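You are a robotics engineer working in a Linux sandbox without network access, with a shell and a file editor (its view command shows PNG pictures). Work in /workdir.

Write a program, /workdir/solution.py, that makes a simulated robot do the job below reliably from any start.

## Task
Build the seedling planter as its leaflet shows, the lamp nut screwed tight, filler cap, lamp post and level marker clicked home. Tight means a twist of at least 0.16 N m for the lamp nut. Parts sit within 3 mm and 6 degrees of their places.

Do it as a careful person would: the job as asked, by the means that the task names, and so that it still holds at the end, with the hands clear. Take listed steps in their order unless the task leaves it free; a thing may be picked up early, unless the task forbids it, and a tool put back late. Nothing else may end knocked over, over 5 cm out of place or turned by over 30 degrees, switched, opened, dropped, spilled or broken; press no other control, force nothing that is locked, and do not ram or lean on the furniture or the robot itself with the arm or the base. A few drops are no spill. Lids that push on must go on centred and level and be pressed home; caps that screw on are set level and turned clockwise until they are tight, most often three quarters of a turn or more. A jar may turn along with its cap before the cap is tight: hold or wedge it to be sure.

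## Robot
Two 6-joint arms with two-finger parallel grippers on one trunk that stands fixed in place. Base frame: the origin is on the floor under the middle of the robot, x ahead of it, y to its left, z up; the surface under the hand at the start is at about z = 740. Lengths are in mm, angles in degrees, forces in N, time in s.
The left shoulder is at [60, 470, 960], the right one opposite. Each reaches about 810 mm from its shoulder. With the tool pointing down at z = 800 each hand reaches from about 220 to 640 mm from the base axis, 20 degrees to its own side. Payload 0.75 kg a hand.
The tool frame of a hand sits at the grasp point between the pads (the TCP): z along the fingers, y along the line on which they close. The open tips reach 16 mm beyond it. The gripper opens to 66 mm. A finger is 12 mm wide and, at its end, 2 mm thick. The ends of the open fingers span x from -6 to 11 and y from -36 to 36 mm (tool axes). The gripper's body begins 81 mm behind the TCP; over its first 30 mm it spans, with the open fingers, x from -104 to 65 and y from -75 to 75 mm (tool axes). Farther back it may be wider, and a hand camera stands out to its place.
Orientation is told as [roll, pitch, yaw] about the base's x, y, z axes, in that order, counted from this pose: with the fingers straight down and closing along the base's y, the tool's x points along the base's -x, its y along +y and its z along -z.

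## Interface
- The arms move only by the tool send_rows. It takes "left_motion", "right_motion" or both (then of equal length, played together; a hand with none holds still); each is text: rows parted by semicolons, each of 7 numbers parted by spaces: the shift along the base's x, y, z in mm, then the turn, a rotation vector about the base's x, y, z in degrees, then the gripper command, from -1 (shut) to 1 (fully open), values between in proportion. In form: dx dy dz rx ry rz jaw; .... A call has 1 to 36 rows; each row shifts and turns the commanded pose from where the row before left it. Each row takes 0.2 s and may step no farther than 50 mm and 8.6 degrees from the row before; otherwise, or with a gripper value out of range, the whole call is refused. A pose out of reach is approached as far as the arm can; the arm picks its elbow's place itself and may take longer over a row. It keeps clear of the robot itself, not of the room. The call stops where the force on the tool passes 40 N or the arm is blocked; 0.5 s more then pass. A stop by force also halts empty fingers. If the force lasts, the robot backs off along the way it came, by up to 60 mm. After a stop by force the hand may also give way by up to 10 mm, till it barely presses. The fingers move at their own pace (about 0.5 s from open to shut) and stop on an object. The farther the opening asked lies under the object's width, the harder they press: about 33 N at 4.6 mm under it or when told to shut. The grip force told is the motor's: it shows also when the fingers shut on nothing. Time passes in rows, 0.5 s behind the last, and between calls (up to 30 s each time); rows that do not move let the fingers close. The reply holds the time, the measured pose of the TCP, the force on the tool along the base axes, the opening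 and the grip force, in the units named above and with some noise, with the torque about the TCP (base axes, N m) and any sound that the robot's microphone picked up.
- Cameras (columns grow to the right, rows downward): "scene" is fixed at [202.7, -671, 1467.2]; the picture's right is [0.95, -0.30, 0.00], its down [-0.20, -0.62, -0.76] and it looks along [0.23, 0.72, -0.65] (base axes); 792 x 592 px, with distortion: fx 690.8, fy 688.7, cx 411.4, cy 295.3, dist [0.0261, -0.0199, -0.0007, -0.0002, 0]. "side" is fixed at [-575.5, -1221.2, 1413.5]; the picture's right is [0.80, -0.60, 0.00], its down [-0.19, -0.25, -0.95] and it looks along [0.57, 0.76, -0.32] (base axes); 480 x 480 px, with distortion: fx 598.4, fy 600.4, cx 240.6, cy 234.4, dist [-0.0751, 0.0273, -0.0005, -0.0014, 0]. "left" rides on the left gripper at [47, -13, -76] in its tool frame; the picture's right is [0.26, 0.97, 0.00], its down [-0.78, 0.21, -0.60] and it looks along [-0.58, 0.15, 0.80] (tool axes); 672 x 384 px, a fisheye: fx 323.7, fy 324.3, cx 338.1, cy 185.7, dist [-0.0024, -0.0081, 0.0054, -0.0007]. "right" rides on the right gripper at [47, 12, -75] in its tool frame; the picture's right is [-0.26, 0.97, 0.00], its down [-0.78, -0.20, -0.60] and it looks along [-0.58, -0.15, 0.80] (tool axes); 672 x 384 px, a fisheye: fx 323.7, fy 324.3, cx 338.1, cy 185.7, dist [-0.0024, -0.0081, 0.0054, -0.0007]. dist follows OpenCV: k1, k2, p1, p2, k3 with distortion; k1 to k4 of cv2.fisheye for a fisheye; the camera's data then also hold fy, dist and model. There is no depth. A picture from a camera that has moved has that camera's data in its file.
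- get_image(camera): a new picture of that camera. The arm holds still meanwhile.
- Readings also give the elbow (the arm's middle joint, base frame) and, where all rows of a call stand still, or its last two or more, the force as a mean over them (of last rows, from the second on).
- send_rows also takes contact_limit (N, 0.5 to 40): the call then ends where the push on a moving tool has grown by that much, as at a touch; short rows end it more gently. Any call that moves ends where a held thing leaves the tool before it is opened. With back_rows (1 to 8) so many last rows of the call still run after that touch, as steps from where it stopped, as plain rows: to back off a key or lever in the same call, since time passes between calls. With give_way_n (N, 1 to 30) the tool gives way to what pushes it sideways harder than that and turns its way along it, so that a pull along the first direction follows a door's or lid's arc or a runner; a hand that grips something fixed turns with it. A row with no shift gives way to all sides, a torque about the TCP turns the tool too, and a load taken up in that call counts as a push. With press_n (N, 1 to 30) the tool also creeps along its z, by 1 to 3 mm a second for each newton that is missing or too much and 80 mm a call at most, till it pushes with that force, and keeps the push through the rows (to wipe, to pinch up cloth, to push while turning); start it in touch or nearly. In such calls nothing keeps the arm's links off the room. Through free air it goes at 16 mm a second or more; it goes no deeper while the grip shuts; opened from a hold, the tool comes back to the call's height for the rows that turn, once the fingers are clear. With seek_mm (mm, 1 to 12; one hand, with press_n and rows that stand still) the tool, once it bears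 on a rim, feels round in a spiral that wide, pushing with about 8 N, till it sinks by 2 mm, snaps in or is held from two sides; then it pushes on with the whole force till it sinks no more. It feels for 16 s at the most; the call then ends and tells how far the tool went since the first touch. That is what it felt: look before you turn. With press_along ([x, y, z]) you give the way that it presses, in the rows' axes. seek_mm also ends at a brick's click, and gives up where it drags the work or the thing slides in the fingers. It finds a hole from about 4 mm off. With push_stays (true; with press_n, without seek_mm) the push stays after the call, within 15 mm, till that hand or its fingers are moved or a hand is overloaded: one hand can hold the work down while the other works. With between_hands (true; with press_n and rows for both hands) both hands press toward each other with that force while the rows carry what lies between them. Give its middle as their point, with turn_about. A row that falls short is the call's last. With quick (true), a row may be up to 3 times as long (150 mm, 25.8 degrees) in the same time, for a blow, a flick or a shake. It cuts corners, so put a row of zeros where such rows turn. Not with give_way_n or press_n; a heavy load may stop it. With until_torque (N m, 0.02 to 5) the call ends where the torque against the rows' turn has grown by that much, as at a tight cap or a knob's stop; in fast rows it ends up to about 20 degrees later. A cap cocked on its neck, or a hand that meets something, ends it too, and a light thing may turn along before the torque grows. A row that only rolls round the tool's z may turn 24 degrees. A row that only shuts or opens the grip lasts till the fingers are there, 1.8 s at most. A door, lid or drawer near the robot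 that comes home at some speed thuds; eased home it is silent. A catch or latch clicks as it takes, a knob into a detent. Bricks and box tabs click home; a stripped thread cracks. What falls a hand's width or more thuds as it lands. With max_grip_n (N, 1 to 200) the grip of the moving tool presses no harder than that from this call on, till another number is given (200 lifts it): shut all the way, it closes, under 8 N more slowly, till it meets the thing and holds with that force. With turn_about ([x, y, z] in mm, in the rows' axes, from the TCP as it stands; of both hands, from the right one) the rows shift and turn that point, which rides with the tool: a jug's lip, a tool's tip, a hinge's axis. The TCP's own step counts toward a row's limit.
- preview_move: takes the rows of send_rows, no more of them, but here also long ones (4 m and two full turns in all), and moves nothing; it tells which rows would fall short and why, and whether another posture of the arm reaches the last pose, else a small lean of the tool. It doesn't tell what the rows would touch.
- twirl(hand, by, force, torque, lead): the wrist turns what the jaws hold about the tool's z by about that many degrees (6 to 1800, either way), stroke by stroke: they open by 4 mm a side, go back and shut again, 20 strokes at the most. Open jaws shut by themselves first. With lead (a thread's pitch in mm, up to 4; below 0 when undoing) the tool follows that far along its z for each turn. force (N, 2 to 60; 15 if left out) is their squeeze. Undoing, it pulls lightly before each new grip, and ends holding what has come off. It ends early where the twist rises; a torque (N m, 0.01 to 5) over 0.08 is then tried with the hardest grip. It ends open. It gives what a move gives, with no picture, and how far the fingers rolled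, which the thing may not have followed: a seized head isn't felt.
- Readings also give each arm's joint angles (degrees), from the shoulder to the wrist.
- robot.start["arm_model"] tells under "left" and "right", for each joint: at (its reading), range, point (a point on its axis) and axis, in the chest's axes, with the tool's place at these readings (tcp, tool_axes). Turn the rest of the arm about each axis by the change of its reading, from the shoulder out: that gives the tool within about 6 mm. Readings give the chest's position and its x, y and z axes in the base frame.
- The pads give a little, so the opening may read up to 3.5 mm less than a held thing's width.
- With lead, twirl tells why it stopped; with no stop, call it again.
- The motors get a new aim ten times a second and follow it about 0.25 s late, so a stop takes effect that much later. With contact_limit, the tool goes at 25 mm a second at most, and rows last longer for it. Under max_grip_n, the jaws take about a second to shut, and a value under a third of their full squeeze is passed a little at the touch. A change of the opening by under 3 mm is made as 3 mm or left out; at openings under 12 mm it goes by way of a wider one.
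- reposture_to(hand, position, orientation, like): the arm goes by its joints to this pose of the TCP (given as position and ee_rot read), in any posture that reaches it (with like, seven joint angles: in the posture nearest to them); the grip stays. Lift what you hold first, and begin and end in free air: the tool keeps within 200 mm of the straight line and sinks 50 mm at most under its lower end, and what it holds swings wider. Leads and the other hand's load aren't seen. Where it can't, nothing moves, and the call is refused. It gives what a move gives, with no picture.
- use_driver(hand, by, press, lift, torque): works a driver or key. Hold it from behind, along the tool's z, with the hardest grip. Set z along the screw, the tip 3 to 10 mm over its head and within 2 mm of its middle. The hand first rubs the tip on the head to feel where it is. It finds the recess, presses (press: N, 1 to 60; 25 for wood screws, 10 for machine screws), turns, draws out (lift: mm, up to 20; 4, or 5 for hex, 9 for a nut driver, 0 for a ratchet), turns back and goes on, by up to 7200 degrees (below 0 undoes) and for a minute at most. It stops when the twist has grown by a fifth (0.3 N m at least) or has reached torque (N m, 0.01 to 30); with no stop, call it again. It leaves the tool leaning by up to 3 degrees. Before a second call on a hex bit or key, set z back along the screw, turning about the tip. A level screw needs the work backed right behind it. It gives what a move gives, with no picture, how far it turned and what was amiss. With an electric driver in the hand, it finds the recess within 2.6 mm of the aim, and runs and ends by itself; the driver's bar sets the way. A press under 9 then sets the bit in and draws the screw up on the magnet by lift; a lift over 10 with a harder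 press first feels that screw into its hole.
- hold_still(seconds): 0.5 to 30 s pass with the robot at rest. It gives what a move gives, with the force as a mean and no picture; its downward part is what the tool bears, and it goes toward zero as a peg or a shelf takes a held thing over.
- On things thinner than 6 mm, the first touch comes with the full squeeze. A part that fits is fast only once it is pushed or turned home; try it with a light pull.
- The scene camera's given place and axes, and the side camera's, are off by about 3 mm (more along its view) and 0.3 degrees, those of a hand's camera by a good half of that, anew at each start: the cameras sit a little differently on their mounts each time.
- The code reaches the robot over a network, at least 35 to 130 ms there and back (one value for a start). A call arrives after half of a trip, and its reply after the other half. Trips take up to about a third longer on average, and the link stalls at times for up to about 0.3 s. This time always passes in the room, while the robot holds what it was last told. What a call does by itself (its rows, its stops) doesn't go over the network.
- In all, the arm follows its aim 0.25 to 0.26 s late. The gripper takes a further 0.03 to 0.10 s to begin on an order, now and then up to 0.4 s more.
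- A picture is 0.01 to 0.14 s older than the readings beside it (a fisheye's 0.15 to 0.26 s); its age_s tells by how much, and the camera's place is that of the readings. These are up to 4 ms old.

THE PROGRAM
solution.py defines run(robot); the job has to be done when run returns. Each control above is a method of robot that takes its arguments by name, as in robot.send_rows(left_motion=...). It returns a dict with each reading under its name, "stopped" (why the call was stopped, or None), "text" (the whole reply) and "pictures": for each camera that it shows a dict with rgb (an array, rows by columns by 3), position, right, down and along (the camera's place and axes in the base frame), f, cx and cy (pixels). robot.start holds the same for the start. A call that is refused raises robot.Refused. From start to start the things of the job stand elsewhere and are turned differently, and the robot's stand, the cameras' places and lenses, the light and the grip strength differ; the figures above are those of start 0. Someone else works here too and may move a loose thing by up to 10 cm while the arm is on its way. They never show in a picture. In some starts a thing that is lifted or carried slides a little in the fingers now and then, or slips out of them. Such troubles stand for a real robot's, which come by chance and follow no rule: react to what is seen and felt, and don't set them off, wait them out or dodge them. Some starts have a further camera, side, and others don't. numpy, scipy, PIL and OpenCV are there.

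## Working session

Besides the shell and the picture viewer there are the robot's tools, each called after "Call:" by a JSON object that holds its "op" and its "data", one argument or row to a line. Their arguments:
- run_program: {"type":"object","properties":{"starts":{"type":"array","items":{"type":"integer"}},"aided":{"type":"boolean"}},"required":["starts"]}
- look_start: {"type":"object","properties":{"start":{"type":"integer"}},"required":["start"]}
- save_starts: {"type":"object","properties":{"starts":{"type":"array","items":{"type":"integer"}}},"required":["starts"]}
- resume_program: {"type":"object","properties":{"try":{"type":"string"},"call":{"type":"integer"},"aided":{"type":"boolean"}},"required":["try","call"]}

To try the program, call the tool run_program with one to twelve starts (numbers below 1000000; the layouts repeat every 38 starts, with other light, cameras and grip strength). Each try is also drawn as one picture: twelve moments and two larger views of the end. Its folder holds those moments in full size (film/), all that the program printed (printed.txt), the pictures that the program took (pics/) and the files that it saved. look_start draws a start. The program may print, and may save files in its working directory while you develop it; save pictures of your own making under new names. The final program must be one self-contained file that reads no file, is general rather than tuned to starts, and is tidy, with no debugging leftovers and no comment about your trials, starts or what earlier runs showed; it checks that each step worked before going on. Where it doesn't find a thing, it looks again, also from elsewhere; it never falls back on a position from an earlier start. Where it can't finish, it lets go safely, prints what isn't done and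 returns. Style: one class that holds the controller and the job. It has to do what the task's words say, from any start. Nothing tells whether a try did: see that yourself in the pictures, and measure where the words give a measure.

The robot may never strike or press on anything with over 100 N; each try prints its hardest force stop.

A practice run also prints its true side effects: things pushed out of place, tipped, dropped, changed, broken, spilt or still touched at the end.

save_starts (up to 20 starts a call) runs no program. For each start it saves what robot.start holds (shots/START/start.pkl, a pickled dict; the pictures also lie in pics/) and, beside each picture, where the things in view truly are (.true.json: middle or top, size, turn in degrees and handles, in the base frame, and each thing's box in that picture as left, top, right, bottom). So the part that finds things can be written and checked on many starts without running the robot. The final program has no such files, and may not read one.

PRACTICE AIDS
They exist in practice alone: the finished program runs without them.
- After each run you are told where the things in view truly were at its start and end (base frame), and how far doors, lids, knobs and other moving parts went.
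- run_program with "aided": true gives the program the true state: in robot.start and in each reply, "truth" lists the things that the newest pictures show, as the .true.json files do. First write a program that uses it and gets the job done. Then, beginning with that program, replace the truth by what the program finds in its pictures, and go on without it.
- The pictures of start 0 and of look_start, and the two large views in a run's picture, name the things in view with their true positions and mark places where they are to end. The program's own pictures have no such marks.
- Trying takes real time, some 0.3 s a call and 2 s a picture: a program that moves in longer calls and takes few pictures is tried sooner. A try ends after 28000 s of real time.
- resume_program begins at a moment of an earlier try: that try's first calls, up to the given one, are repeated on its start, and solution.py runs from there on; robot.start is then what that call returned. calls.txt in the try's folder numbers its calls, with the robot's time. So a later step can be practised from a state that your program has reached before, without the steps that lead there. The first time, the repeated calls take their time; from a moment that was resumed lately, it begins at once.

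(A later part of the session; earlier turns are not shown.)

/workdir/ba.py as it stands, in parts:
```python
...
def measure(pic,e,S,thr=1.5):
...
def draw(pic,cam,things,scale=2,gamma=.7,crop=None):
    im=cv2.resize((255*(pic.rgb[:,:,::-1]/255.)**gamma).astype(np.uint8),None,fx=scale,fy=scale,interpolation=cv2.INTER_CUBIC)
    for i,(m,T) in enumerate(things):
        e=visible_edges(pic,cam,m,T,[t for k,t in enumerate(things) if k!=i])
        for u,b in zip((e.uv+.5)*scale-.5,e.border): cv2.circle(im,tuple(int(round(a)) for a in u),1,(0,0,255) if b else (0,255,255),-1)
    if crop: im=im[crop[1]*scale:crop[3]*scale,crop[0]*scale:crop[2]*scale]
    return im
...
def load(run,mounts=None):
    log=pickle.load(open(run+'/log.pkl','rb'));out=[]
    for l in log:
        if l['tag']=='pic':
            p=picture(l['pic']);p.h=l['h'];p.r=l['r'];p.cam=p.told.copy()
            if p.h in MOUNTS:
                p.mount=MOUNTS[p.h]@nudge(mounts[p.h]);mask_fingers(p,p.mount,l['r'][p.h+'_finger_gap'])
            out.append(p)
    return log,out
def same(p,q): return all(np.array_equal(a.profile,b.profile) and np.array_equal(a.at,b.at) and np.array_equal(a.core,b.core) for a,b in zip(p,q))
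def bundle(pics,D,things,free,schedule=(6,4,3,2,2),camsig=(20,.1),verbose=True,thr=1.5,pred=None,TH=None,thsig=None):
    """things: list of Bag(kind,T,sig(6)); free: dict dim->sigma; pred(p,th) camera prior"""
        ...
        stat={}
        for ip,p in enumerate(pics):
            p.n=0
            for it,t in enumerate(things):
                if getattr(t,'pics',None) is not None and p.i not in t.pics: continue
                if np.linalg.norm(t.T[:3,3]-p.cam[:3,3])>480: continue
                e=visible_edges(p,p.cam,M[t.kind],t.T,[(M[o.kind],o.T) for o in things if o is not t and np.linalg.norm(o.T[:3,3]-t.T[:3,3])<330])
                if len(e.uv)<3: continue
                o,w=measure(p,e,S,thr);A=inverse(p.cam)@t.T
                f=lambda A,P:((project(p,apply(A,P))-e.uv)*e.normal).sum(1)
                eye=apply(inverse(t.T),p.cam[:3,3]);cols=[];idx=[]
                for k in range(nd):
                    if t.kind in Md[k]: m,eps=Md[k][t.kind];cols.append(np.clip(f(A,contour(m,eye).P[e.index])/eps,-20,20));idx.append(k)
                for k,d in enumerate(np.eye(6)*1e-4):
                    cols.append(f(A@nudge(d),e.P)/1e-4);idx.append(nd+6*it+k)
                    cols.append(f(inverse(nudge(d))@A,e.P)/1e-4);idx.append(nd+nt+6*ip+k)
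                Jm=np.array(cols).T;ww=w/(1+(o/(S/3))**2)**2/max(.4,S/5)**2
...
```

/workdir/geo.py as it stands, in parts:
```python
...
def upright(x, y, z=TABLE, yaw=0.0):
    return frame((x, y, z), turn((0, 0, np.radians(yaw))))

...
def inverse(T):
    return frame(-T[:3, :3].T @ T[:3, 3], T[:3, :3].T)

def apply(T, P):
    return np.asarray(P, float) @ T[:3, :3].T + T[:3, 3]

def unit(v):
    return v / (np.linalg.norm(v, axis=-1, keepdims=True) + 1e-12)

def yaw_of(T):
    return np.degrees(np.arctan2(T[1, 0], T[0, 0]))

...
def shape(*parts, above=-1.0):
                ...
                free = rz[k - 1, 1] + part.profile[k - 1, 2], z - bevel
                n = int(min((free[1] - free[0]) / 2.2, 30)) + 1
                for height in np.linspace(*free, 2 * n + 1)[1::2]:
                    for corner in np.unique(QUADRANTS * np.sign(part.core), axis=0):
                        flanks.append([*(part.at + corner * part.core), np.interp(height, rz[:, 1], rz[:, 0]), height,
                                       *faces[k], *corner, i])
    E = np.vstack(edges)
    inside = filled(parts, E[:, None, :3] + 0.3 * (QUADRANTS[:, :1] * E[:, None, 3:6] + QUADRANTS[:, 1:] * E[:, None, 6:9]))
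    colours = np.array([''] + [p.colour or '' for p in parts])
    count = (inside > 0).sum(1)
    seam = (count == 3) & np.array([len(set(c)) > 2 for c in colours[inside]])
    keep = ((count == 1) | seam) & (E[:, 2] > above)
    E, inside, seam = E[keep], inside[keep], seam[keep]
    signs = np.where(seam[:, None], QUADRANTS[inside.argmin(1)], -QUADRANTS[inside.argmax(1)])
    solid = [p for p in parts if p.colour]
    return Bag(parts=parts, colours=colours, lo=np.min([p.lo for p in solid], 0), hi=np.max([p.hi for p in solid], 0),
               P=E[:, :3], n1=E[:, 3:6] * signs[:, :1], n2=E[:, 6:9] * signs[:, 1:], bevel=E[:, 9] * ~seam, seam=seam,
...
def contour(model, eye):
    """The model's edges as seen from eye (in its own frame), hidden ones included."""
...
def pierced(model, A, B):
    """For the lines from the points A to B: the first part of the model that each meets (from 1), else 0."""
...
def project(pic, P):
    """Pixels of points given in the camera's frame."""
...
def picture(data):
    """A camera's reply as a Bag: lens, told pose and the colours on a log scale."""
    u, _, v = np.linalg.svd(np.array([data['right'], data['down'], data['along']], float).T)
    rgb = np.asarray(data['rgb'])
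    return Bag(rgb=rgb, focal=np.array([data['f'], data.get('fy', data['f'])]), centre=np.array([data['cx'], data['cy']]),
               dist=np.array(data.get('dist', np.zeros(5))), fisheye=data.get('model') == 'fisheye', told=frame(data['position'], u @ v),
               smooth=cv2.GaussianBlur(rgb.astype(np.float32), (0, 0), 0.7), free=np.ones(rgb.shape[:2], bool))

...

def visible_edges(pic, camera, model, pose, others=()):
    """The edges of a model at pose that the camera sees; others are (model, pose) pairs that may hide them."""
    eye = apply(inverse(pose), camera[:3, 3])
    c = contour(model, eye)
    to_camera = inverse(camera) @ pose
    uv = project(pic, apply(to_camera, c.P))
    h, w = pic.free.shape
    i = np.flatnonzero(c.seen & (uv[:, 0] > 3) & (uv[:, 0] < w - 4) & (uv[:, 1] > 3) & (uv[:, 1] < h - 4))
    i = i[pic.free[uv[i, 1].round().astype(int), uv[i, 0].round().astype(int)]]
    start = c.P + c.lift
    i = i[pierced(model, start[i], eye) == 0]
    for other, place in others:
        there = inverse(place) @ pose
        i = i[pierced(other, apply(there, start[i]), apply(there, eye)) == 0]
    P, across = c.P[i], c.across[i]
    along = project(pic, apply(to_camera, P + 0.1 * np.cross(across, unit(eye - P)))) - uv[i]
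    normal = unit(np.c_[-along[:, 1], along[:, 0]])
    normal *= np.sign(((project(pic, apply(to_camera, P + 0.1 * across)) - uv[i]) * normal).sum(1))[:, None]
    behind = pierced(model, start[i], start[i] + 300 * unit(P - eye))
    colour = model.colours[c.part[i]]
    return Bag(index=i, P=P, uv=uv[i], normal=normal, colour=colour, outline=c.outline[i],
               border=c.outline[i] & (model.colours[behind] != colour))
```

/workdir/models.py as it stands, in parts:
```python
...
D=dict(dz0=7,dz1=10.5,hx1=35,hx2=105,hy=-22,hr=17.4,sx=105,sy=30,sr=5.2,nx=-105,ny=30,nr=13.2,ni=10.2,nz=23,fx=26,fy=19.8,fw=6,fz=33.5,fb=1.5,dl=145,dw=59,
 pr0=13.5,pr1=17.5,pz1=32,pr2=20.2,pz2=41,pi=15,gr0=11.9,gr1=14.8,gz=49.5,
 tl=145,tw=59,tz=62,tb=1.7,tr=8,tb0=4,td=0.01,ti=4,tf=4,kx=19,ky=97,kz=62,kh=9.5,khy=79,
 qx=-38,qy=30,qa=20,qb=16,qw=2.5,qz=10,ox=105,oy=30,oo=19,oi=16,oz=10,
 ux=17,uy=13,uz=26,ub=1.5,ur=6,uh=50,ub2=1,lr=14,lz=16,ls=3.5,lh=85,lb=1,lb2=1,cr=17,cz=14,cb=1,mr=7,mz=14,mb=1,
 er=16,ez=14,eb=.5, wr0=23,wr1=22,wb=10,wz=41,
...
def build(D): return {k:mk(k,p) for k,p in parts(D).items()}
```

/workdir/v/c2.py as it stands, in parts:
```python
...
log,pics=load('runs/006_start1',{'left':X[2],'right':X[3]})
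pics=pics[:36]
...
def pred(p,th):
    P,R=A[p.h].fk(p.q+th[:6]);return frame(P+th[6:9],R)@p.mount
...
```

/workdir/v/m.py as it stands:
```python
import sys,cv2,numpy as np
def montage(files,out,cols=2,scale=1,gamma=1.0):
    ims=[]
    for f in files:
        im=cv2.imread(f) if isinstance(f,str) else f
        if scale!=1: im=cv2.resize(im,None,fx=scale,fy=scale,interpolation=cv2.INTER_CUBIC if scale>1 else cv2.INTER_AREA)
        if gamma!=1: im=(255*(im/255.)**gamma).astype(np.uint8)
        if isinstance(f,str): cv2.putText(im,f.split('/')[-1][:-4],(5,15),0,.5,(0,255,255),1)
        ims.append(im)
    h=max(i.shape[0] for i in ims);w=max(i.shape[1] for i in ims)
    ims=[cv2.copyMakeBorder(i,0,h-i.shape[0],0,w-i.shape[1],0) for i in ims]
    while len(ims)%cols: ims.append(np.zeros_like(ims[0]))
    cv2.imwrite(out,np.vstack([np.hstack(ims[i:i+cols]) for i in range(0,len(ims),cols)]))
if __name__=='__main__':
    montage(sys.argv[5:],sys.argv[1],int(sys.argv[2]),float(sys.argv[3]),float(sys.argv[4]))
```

View /workdir/v/a.jpg

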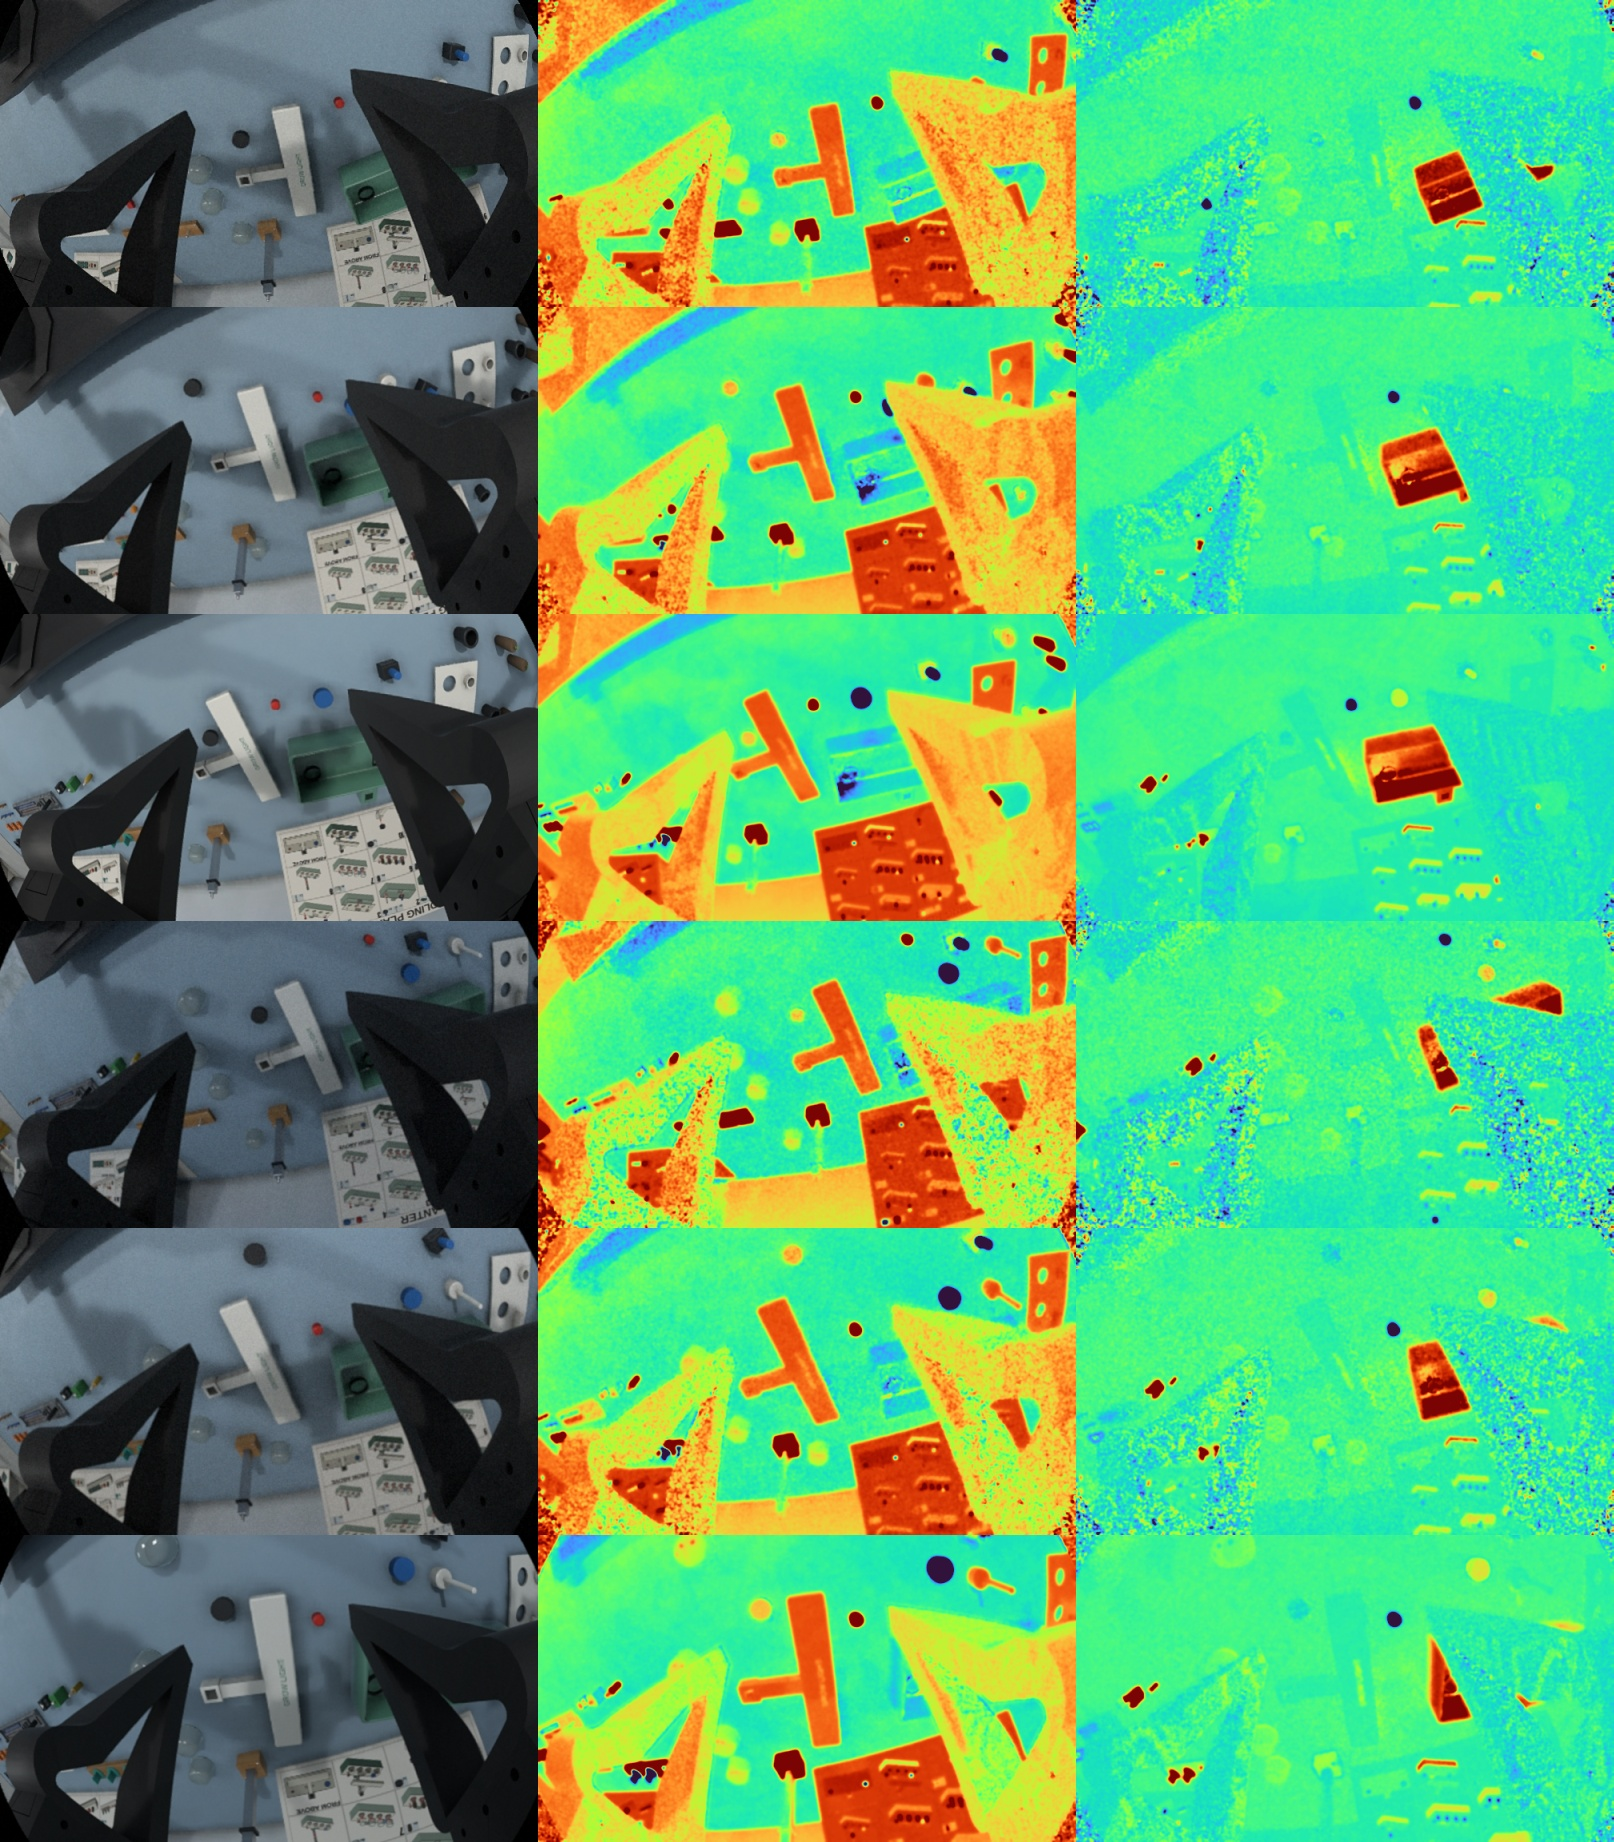

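```bash
cd /workdir && python - <<'E'
s=open('geo.py').read()
a=s.index('def visible_edges(')
s=s[:a]+'''# Per colour: log brightness, log red/blue and log greenness, each against the table top; then their spreads.
NAMES = ['table', 'white', 'black', 'brown', 'blue', 'red', 'green', 'clear', 'wood', 'steel']
TINTS = np.array([(-0.1, 0, 0), (0.25, 0.24, -0.015), (-1.15, 0.08, -0.01), (-0.8, 0.6, -0.01), (-0.4, -0.85, 0.07),
                  (-0.4, 1.25, -0.45), (-0.3, -0.03, 0.19), (-0.05, 0.11, 0.012), (-0.2, 0.9, 0.05), (-0.15, 0.08, -0.01)])
SPREADS = np.array([(0.3, 0.032, 0.018), (0.3, 0.05, 0.022), (0.35, 0.09, 0.05), (0.35, 0.15, 0.045), (0.35, 0.3, 0.08),
                    (0.4, 0.35, 0.2), (0.4, 0.08, 0.07), (0.25, 0.035, 0.02), (0.35, 0.2, 0.06), (0.3, 0.04, 0.02)])
TO_TINT = np.array([(1 / 3, 1 / 3, 1 / 3), (1, 0, -1), (-0.5, 1, -0.5)], np.float32)

def develop(pic, table):
    """Adds the picture's colours, balanced on the table top's colour: linear ones and logarithmic ones."""
    rgb = (pic.rgb + np.float32(3)) / np.float32(table)
    pic.linear = cv2.GaussianBlur(rgb, (0, 0), 0.7) @ TO_TINT.T
    pic.tint = np.log(cv2.GaussianBlur(rgb, (0, 0), 1.1)) @ TO_TINT.T

def table_colour(pic, mask):
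    """The commonest bluish colour within mask, where it is lit."""
    rgb = cv2.GaussianBlur(pic.rgb + np.float32(3), (0, 0), 1.5)[mask]
    light, red, green = (np.log(rgb) @ TO_TINT.T).T
    near = (red < -0.1) & (red > -0.55) & (abs(green - 0.03) < 0.06)
    if near.sum() < 3000:
        return None
    counts, bins = np.histogram(red[near], 45, (-0.55, -0.1))
    near &= abs(red - bins[np.convolve(counts, np.ones(5), 'same').argmax()] - 0.005) < 0.04
    return np.median(rgb[near & (light > np.median(light[near]))], 0)

def visible_edges(pic, camera, model, pose, others=()):
    """The edges of a model at pose that the camera sees, with the colours on both sides; others: (model, pose) pairs."""
    eye = apply(inverse(pose), camera[:3, 3])
    c = contour(model, eye)
    to_camera = inverse(camera) @ pose
    uv = project(pic, apply(to_camera, c.P))
    h, w = pic.free.shape
    i = np.flatnonzero(c.seen & (uv[:, 0] > 3) & (uv[:, 0] < w - 4) & (uv[:, 1] > 3) & (uv[:, 1] < h - 4))
    i = i[pic.free[uv[i, 1].round().astype(int), uv[i, 0].round().astype(int)]]
    start = c.P + c.lift
    i = i[pierced(model, start[i], eye) == 0]
    end = start + 300 * unit(c.P - eye)
    behind = np.zeros(len(start), int)
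    for other, place in others:
        there = inverse(place) @ pose
        i = i[pierced(other, apply(there, start[i]), apply(there, eye)) == 0]
        hit = other.colours[pierced(other, apply(there, start[i]), apply(there, end[i]))]
        behind[i] = np.where(hit > 0, hit, behind[i])
    hit = model.colours[pierced(model, start[i], end[i])]
    P, across = c.P[i], c.across[i]
    along = project(pic, apply(to_camera, P + 0.1 * np.cross(across, unit(eye - P)))) - uv[i]
    normal = unit(np.c_[-along[:, 1], along[:, 0]])
    normal *= np.sign(((project(pic, apply(to_camera, P + 0.1 * across)) - uv[i]) * normal).sum(1))[:, None]
    inner, outer = model.colours[c.part[i]], np.where(hit > 0, hit, behind[i])
    return Bag(index=i, P=P, uv=uv[i], normal=normal, inner=inner, outer=outer, outline=c.outline[i],
               border=c.outline[i] & (inner != outer))

def sample(image, edges, steps, width):
    """The image along the edges' normals, averaged over a stretch of each edge."""
    side = np.c_[-edges.normal[:, 1], edges.normal[:, 0]][:, None]
    line = edges.uv[:, None] + steps[:, None] * edges.normal[:, None]
    return sum(cv2.remap(image, (line + k * width * side).astype(np.float32), None, cv2.INTER_LINEAR,
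                         borderMode=cv2.BORDER_REPLICATE) for k in (-1, 0, 1)) / 3

def find_edges(pic, edges, reach):
    """How far along its normal each edge truly lies (pixels), and how clear it is (0 to 1)."""
    steps = np.arange(-reach - 1.5, reach + 1.6, 0.5)
    line = sample(pic.linear, edges, steps, 1.2)
    drop = line[:, :-4] - line[:, 4:]
    light = np.exp(TINTS[:, :1])
    colours = np.c_[light, light * TINTS[:, 1:]]
    key = unit((colours[edges.inner] - colours[edges.outer]) * [0.12, 0.6, 1]) * [0.3, 0.8, 1]
    plain = ~edges.border | (edges.inner == NAMES.index('steel'))
    strength = np.where(plain[:, None], 0.25 * abs(drop[..., 0]), (drop * key[:, None]).sum(2))
    a, b, c = strength[:, :-2], strength[:, 1:-1], strength[:, 2:]
    score = ((b >= a) & (b > c)) * np.clip(b, 0, 0.06) * np.exp(-0.5 * (steps[3:-3] / (0.6 * reach)) ** 2)
    rows, best = np.arange(len(score)), score.argmax(1)
    a, b, c = a[rows, best], b[rows, best], c[rows, best]
    offset = steps[3:-3][best] + 0.25 * np.clip((a - c) / (a - 2 * b + c - 1e-9), -1, 1)
    return offset, (score[rows, best] > 0) * np.clip((b - 0.008) / 0.04, 0, 1) * np.where(plain, 0.5, 1)
'''
s=s.replace("colours = np.array([''] + [p.colour or '' for p in parts])","colours = np.array([0] + [NAMES.index(p.colour or 'table') for p in parts])")
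s=s.replace("smooth=cv2.GaussianBlur(rgb.astype(np.float32), (0, 0), 0.7), ","")
open('geo.py','w').write(s)
s=open('ba.py').read()
s=s.replace("o,w=measure(p,e,S,thr)","o,w=find_edges(p,e,S)")
s=s.replace("            out.append(p)\n","            develop(p,table_colour(p,p.free) if table_colour(p,p.free) is not None else (100,120,135));out.append(p)\n")
open('ba.py','w').write(s)
E
cat > v/c3.py <<'E'
from c2 import *
things,TH=pickle.load(open('v/c1.pkl','rb'))
for p in pics: p.cam=pred(p,TH[p.h])
FL=[30,30,1e-4,1e-6,1e-6,.2];RD=[30,30,1e-4,1e-6,1e-6,1e-6]
things[0].sig=[2,2,1e-4,1e-6,1e-6,.01]
for t in things: t.T0=t.T.copy()
things+=[Bag(kind='cap',T=upright(406,11),sig=RD),Bag(kind='marker',T=upright(444,-116),sig=RD),Bag(kind='nut',T=upright(399,-139),sig=RD),Bag(kind='head',T=upright(533,-289,740,180),sig=FL),Bag(kind='post',T=upright(685,-296,740,0),sig=FL)]
D.update(hl=123,hbz=17,ob=21,obz=22,oc0=154,oc1=160,opz=180,osz=193,hz=24)
ts=np.r_[[3]*6,[8]*3]
kw=dict(pred=pred,TH=TH,thsig=ts,camsig=(.5,.002))
bundle(pics,D,things[:16],{k:3 for k in 'td tr tb0 qx qy ox oy wr0 wr1 wb lr lz'.split()},(6,5,4,3,3),**kw)
bundle(pics,D,things,{k:3 for k in 'td tr tb0 qx qy ox oy wr0 wr1 wb lr lz cr cz mr mz er ez hc hz ha haz hb hw hl hbz ob obz oc oc0 oc1'.split()},(8,6,5,4,3,3),**kw)
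free='''dl dw dz1 tl tw tz tb tr tb0 td ti kx ky kz kh khy qx qy qa qb qw qz ox oy oo oi oz ux uy uz ub ur uh lr lz ls lh lb cr cz cb mr mz mb er ez eb wr0 wr1 wb wz hc hi hz ha haz haz0 hb hw hl hbz hbb ob obz ow opz oc oc0 oc1 osr osz'''.split()
bundle(pics,D,things,{k:1.5 for k in free},(3,3,2,2,2),**kw)
print(TH)
for t in things: print(t.kind,t.T[:2,3],round(yaw_of(t.T),1))
print(np.array([np.r_[p.i,p.res[:3],np.degrees(p.res[3:]),p.n] for p in pics]))
pickle.dump((things,TH,D,[p.cam for p in pics]),open('v/c3.pkl','wb'))
from m import montage
M=build(D)
montage([draw(pics[i],pics[i].cam,[(M[t.kind],t.T) for t in things],2,crop=c) for i,c in((1,(200,0,600,260)),(8,(200,70,560,320)),(18,(0,60,460,330)),(23,(230,20,560,300)),(31,(220,0,460,300)),(22,(250,0,560,384)))],'v/a.jpg',2)
E
time python v/c3.py
```

```text
{'trough': 0.77, 'deck': 0.25, 'pot': 0.4, 'dome': 0.8, 'plug': 0.62, 'pump': 0.75, 'float': 0.98}
td=0.27, tr=9.69(0.15), tb0=5.86(0.21), qx=-41.61, qy=30.55, ox=103.50, oy=31.60(0.11), wr0=23.06, wr1=21.37, wb=12.50(0.23), lr=14.50, lz=18.03
{'trough': 0.71, 'deck': 0.25, 'pot': 0.38, 'marker': 0.54, 'nut': 1.21, 'dome': 0.77, 'head': 0.35, 'post': 0.47, 'plug': 0.69, 'pump': 0.73, 'float': 0.82, 'cap': 0.34}
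td=0.14, tr=9.55(0.14), tb0=5.61(0.18), qx=-44.76, qy=30.06, ox=103.20, oy=32.94, wr0=23.35, wr1=21.49, wb=13.54(0.22), lr=14.89, lz=18.50, cr=16.26, cz=15.44, mr=7.48, mz=13.88(0.11), er=14.87, ez=14.87(0.12), hc=13.85, hz=21.10, ha=11.11, haz=17.22, hb=99.66, hw=21.99, hl=124.35, hbz=17.31, ob=21.73, obz=28.98, oc=11.75, oc0=147.57(0.15), oc1=155.88(0.18)
{'trough': 0.4, 'deck': 0.21, 'pot': 0.34, 'marker': 0.27, 'nut': 0.46, 'head': 0.19, 'dome': 0.7, 'post': 0.23, 'plug': 0.57, 'pump': 0.28, 'float': 0.33, 'cap': 0.31}
dl=145.11, dw=59.19, dz1=9.95, tl=144.86, tw=59.74, tz=61.36, tb=3.10(0.16), tr=11.05(0.13), tb0=5.23(0.13), td=0.48, ti=6.31, kx=17.79, ky=96.02, kz=60.68, kh=8.29, khy=78.20, qx=-45.06, qy=28.46, qa=19.22, qb=15.08, qw=1.21, qz=11.55, ox=103.31(0.11), oy=32.97, oo=19.38, oi=15.64, oz=9.39(0.15), ux=17.07, uy=12.98, uz=24.24, ub=1.05(0.13), ur=6.87, uh=49.42, lr=14.79, lz=17.43, ls=4.11, lh=84.21, lb=-0.86(0.13), cr=16.14, cz=14.64, cb=-0.38(0.20), mr=7.50, mz=15.21(0.24), mb=3.63(0.45), er=14.72, ez=15.54(0.12), eb=0.06(0.24), wr0=23.22, wr1=21.39, wb=9.16(0.35), wz=38.67(0.17), hc=13.86, hi=8.28, hz=21.10, ha=11.05, haz=17.12, haz0=-0.49, hb=99.85, hw=22.91, hl=124.70, hbz=17.23, hbb=3.73(0.10), ob=21.72, obz=28.88, ow=7.93, opz=179.89(0.30), oc=11.70, oc0=147.11, oc1=155.53(0.13), osr=2.70, osz=194.68(0.61)
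{'left': array([-0.23,  0.15, -0.02, -0.27,  2.45, -0.63,  7.73, -1.45, -0.21]), 'right': array([ 0.21,  0.18, -0.37, -0.75,  2.06, -1.8 ,  5.13,  0.36, -1.41])}
trough [555.72  38.3 ] -98.8
deck [547.61 278.07] 4.8
pump [396.5  162.96] -113.7
float [413.23  78.16] 0.0
pot [341.59 300.03] -0.0
pot [488.59 405.  ] 0.0
pot [595.92 398.73] 0.0
pot [776.59 363.75] 0.0
plug [371.81 386.38] 0.0
plug [528.26 489.07] 0.0
plug [608.09 509.99] 0.0
plug [694.34 472.36] 0.0
dome [ 338.04 -269.34] -0.0
dome [ 415.67 -371.5 ] 0.0
dome [ 567.12 -377.3 ] 0.0
dome [ 751.83 -350.99] -0.0
cap [406.17  12.3 ] 0.0
marker [ 444.54 -117.99] -0.0
nut [ 397.99 -143.96] 0.0
head [ 533.57 -287.69] 179.7
post [ 684.58 -294.95] -0.1
[[  0.     0.31   0.17   0.11   0.08   0.11  -0.1  565.  ]
 [  1.     0.13  -0.03  -0.48   0.08   0.02  -0.04 457.  ]
 [  2.     0.5    0.2   -0.06   0.03   0.03  -0.06 476.  ]
 [  3.     0.54   0.21  -0.13   0.14   0.07  -0.06 206.  ]
 [  4.    -0.3    0.64  -0.04   0.12   0.13  -0.05 639.  ]
 [  5.    -0.16  -0.67   0.27  -0.04  -0.01   0.02 493.  ]
 [  6.    -0.07  -0.6   -0.74   0.17  -0.1    0.16 473.  ]
 [  7.    -0.28  -0.18   0.05   0.31  -0.07  -0.01 746.  ]
 [  8.    -0.61   0.44  -0.39   0.06  -0.04  -0.02 535.  ]
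 [  9.     0.1    0.02   0.05   0.16   0.12   0.16 447.  ]
 [ 10.    -0.76   0.15  -0.94   0.07  -0.12  -0.16 378.  ]
 [ 11.     0.13  -0.16  -0.37   0.07  -0.14   0.24 323.  ]
 [ 12.     0.02  -1.08   0.51   0.11  -0.03  -0.17 577.  ]
 [ 13.    -0.43  -0.89  -0.25   0.16  -0.16   0.   669.  ]
 [ 14.    -0.13  -0.36   0.32   0.02  -0.05  -0.03 650.  ]
 [ 15.     0.01  -0.19   0.15  -0.05  -0.03  -0.08 614.  ]
 [ 16.     0.2   -0.45   0.28  -0.08  -0.04  -0.08 401.  ]
 [ 17.     0.16  -0.36   0.09  -0.06  -0.03  -0.05 408.  ]
 [ 18.     0.87   0.05  -0.39   0.01  -0.22  -0.16 465.  ]
 [ 19.     0.18  -0.53   0.28  -0.09  -0.12  -0.06 602.  ]
 [ 20.    -0.02  -0.17   0.08   0.01  -0.04   0.02 553.  ]
 [ 21.    -0.3   -0.05  -0.31   0.09  -0.04  -0.08 480.  ]
 [ 22.    -0.34  -0.07  -0.23   0.02   0.05  -0.08 563.  ]
 [ 23.    -0.61  -0.01   0.01   0.05   0.02   0.05 545.  ]
 [ 24.    -0.19   0.3    0.26   0.08   0.     0.03 246.  ]
 [ 25.    -0.26   0.09   0.42  -0.03  -0.05   0.01 297.  ]
 [ 26.     0.37  -0.55  -0.24  -0.01   0.01  -0.01 306.  ]
 [ 27.     0.31  -0.73  -0.36  -0.04  -0.08   0.04 298.  ]
 [ 28.    -0.07   0.22  -0.12   0.01  -0.    -0.05 310.  ]
 [ 29.     1.07   0.42  -0.09  -0.01   0.07   0.19 351.  ]
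 [ 30.     0.12  -0.88  -0.01  -0.05  -0.11   0.01 528.  ]
 [ 31.    -0.85   0.03  -0.25  -0.01   0.1    0.02 336.  ]
 [ 32.    -0.57   0.35  -0.39   0.01   0.05  -0.04 205.  ]
 [ 33.    -0.48   0.46  -0.36   0.04   0.1    0.08 255.  ]
 [ 34.    -0.15   0.41  -0.21  -0.02  -0.08   0.02 184.  ]
 [ 35.     0.71   0.79   0.2   -0.18   0.32   0.12  80.  ]]
real	0m23.600s
user	0m28.784s
sys	0m0.407s
```

View /workdir/v/a.jpg

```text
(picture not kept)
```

```bash
cd /workdir && cat > v/c4.py <<'E'
from c2 import *
things,TH,D,cams=pickle.load(open('v/c3.pkl','rb'))
for p,c in zip(pics,cams): p.cam=c
D.update(ox=105,oy=30,oo=17.5,oi=15.7,oz=14,opz=174,osz=187,oc0=150,oc1=155,lb=.3,cb=.3,mb=.3,mz=14,eb=.3,wz=40,wb=11,tz=62,kz=62,tw=59,tb=2,ti=4,tr=10,qy=28,qw=1.6)
ts=np.r_[[3]*6,[8]*3]
kw=dict(pred=pred,TH=TH,thsig=ts,camsig=(.5,.002))
free='''tl tw tz tb tr tb0 td ti kx ky kz kh khy qx qy qa qb qw qz ox oy oo oi oz ux uy uz ub ur uh lr lz ls lh cr cz mr mz er ez wr0 wr1 wb wz hc hi hz ha haz haz0 hb hw hl hbz hbb ob obz ow opz oc oc0 oc1 osr osz pr0 pr1 pz1 pr2 pi pz2 gr0 gr1 gz dz1 dl dw nz nr ni'''.split()
bundle(pics,D,things,{k:1.5 for k in free},(3,3,2,2,2,2),**kw)
print(TH)
pickle.dump((things,TH,D,[p.cam for p in pics]),open('v/c4.pkl','wb'))
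from m import montage
M=build(D)
montage([draw(pics[i],pics[i].cam,[(M[t.kind],t.T) for t in things],5,crop=c) for i,c in((3,(100,40,200,120)),(14,(300,50,400,130)),(1,(330,90,430,170)),(32,(300,95,400,190)),(3,(230,130,330,200)),(29,(280,55,400,170)))],'v/a.jpg',3)
E
time python v/c4.py
```

```text
{'trough': 0.39, 'deck': 0.18, 'pot': 0.24, 'marker': 0.41, 'nut': 0.42, 'head': 0.19, 'dome': 0.71, 'post': 0.24, 'plug': 0.4, 'pump': 0.22, 'float': 0.32, 'cap': 0.36}
tl=144.76, tw=59.76, tz=61.17, tb=3.29(0.16), tr=10.72(0.13), tb0=4.53(0.13), td=0.62, ti=6.34, kx=17.69, ky=96.03, kz=60.39, kh=8.31, khy=78.17, qx=-45.06, qy=28.31, qa=19.14, qb=15.06, qw=1.13, qz=11.34, ox=104.93, oy=30.31, oo=17.61, oi=16.68, oz=14.98, ux=16.89, uy=12.85, uz=23.38, ub=0.24(0.13), ur=6.86, uh=48.89, lr=14.96, lz=17.33, ls=4.14, lh=83.68, cr=16.23, cz=14.62, mr=7.52, mz=12.98, er=14.71, ez=15.58, wr0=23.18, wr1=21.27, wb=7.63(0.33), wz=38.06(0.17), hc=13.86, hi=8.28, hz=21.13, ha=11.06, haz=17.09, haz0=-0.52, hb=99.87, hw=22.98, hl=124.78, hbz=17.16, hbb=3.85(0.10), ob=21.73, obz=28.84, ow=7.93, opz=173.54(0.11), oc=11.68, oc0=147.10, oc1=154.58(0.20), osr=2.69, osz=186.63(0.11), pr0=14.10, pr1=16.90, pz1=31.16, pr2=20.09, pi=14.50, pz2=39.63, gr0=11.10, gr1=14.37, gz=49.40(0.12), dz1=9.25, dl=145.15, dw=59.20, nz=21.38, nr=13.40, ni=10.17
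{'left': array([-0.22,  0.02,  0.03, -0.25,  2.48, -0.64,  7.99, -1.04, -1.66]), 'right': array([ 0.19,  0.24, -0.36, -0.77,  2.02, -1.79,  5.06,  0.84, -0.81])}
real	0m15.041s
user	0m19.483s
sys	0m0.487s
```

View /workdir/v/a.jpg

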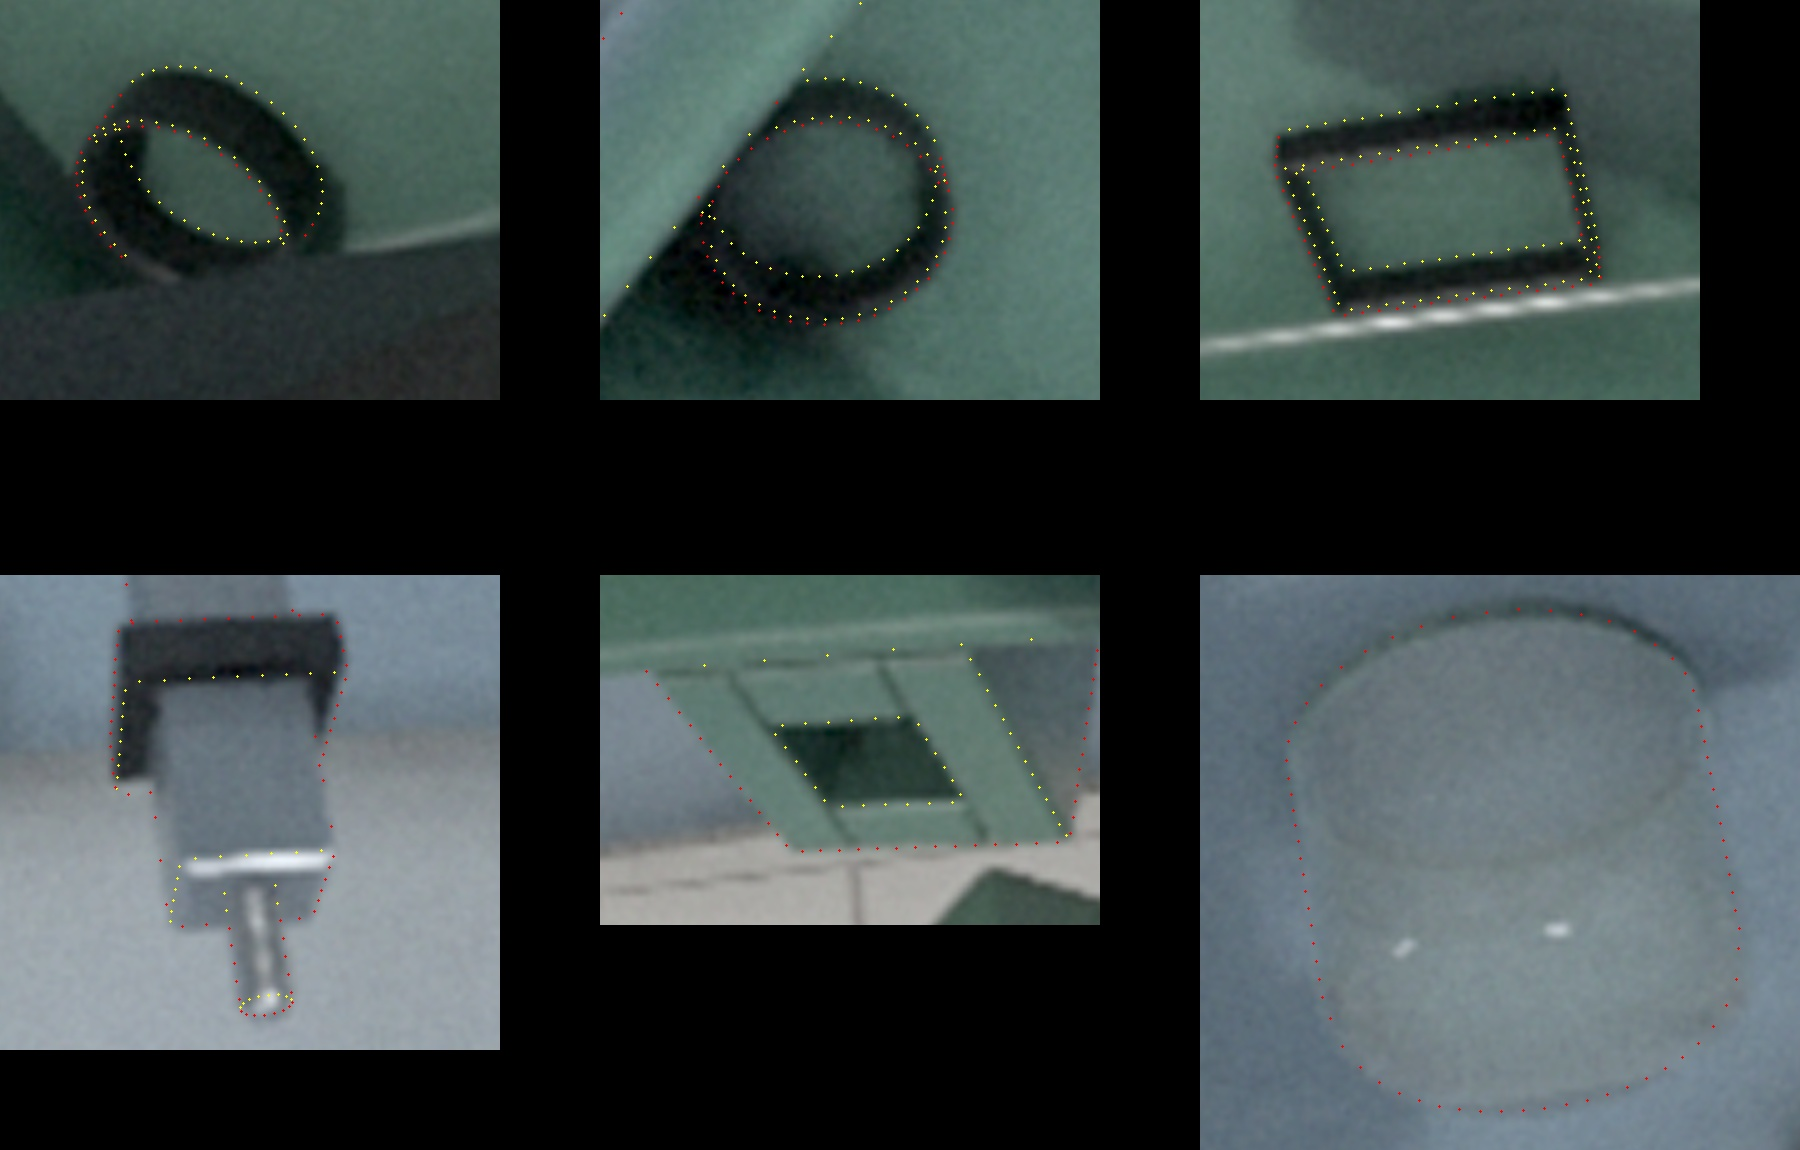

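```bash
cd /workdir
cat > v/k7.py <<'E'
import sys;sys.path.insert(0,'/workdir')
import pickle,numpy as np,kin
np.set_printoptions(precision=2,suppress=True,linewidth=220)
for run in('005','006'):
  log=pickle.load(open(f'runs/{run}_start1/log.pkl','rb'))
  for h in('left','right'):
    A=kin.Arm(log[0]['r']['arm_model'][h]);rows=[];qp=None
    for l in log:
        if l['tag']=='go' and l['h']==h and not l['r']['stopped']:
            r=l['r'];q=A.ik(np.array(r[h+'_position']),kin.eul(r[h+'_ee_rot']),np.array(r[h+'_joint angles'])[kin.J])[0];qc=A.ik(*l['cmd'],q)[0]
            Jm=A.jac(q);W=np.r_[np.array(r[h+'_contact_force'])/1000,r[h+'_ft_torque']];tau=Jm.T@W
            if qp is not None: rows.append(np.r_[q,q-qp,qc-q,tau])
            qp=q
    if len(rows)<10: continue
    R=np.array(rows);print(run,h,len(R))
    for j in range(6):
        d=R[:,12+j];t=R[:,18+j];k=np.polyfit(d,t,1);up=R[:,6+j]>1;dn=R[:,6+j]<-1
        print(j,'tau/deg',k,'res',np.std(t-np.polyval(k,d)).round(3),'up',np.median(d[up]).round(2),d[up].std().round(2),'down',np.median(d[dn]).round(2),d[dn].std().round(2))
    if run=='006' and h=='right': print(R[::2,[1,2,4,7,8,10,13,14,16,19,20,22]])
E
python v/k7.py
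```

```text
005 left 80
0 tau/deg [-0.16 -0.07] res 0.37 up -0.25 0.26 down -0.07 0.49
1 tau/deg [0.21 0.5 ] res 0.884 up 0.6 0.56 down -1.02 0.6
2 tau/deg [-4.48 -2.69] res 3.198 up -0.1 0.44 down -0.81 0.65
3 tau/deg [-0.07 -0.06] res 0.189 up -0.9 1.23 down 0.23 0.63
4 tau/deg [1.02 0.15] res 2.387 up -0.11 0.77 down -0.34 0.54
5 tau/deg [-0.01 -0.01] res 0.05 up -0.64 0.84 down 0.32 0.76
006 left 28
0 tau/deg [ 0.7  -0.01] res 0.498 up 0.1 0.18 down 0.13 0.14
1 tau/deg [-0.87  0.18] res 1.858 up 1.12 0.42 down -1.34 0.55
2 tau/deg [-1.84 -1.14] res 3.515 up -0.28 0.56 down -1.17 0.76
3 tau/deg [-0.01 -0.01] res 0.25 up -0.82 2.2 down -0.36 1.52
4 tau/deg [ 0.04 -0.17] res 2.369 up 0.46 1.03 down -0.12 0.99
5 tau/deg [ 0.01 -0.01] res 0.042 up 0.38 1.36 down 0.33 1.7
006 right 48
0 tau/deg [-0.26  0.09] res 0.422 up 0.58 0.32 down 0.36 0.23
1 tau/deg [-0.3   1.01] res 1.978 up 1.27 2.21 down -0.61 1.84
2 tau/deg [-0.04  1.21] res 3.602 up -0.23 0.87 down -0.91 3.37
3 tau/deg [ 0.   -0.01] res 0.189 up -0.82 4.19 down -1.24 0.91
4 tau/deg [-0.06  0.6 ] res 2.134 up -0.22 3.29 down -0.47 2.47
5 tau/deg [-0.  0.] res 0.043 up 1.19 1.09 down 0.8 4.28
[[ 40.56  62.62  62.11  51.25 -50.21 -16.2    0.87  -1.45   0.35   1.88   5.37   3.65]
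 [ 42.83  60.8   47.2    7.27 -14.74   0.99   0.87  -1.53   0.13   1.92   5.71   3.82]
 [ 38.89  68.59  73.68  -4.     7.94  26.39  -1.26  -0.47   0.61  -0.59  -5.15  -4.2 ]
 [ 38.9   69.43  73.84  -2.39  -3.75   8.74  -1.27  -1.31   0.45   3.51   2.36   0.21]
 [ 26.21 112.79  32.45  10.3    4.54 -14.95   1.79  -1.18   0.33  -2.2   -2.23  -0.36]
 [ 30.85 102.21  36.27   1.59   6.12 -18.67   1.     0.15  -2.19  -2.46  -2.58  -0.58]
 [ 40.39  60.73  78.59  17.84 -38.49  29.88   1.44  -2.19   1.09   2.08   5.56   3.84]
 [ 43.58  55.01  82.75   2.88  -5.09   3.57  -0.27   0.8   -1.84   2.76   6.02   4.18]
 [ 27.88  91.4   59.17 -15.69  36.38 -23.52  -2.     1.17  -2.4    0.2   -4.18  -2.83]
 [ 27.72  92.6   58.47  -4.37  -2.03   7.5   -1.85  -0.04  -1.7    3.4    2.45   0.09]
 [ 45.94  63.7   70.21   4.37   3.21  -7.91   0.91  -0.44  -0.27  -3.18  -2.3   -0.38]
 [ 21.04 100.53  43.09 -23.24  40.61 -35.29  -0.81  -0.05  -0.27   0.13  -4.02  -2.4 ]
 [ 20.96 101.87  42.05  -8.65  -3.    13.4   -0.74  -1.4    0.77   3.57   2.79   0.45]
 [ 44.45  60.89  74.19   2.02   1.81  -4.33   1.05  -0.75   0.18  -2.6   -2.48  -0.83]
 [ 12.98 109.68  58.17 -31.33  50.56 -20.21  -0.35  -0.09  -0.35   0.02  -3.97  -2.4 ]
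 [ 13.11 110.5   57.93  -3.81  -2.59   8.56  -0.49  -0.91  -0.1    2.72   2.4    0.16]
 [  8.61 137.82  19.01  12.5    5.08 -19.04   2.31  -0.49  -0.47  -1.86  -2.11  -0.45]
 [  8.48 123.19  14.1   12.35 -10.51 -23.11   1.46  -0.94  -1.25   0.57   3.52   1.81]
 [  6.62 121.05  19.18 -12.31  -3.63  17.85   3.33   1.2   -6.32   3.48   3.43   1.09]
 [  8.66 122.14  49.17   7.45   4.6  -12.67   5.93   1.76  -7.62  -1.72  -2.03  -0.3 ]
 [ 21.33  96.47  28.34  18.59 -21.02 -33.37   4.04   0.81  -5.92   0.53   4.05   2.39]
 [ 22.98  96.42  27.45  -0.05  -0.13   2.07   2.39   0.87  -5.03   2.78   3.19   1.11]
 [ 23.5   84.4   37.54   0.11  -0.25   0.24   2.83   2.01  -5.22   1.06   4.46   2.44]
 [ 26.37  76.51  57.61  -2.15   3.3   -3.68   2.64   2.23  -4.47   1.67   5.03   3.01]]
```

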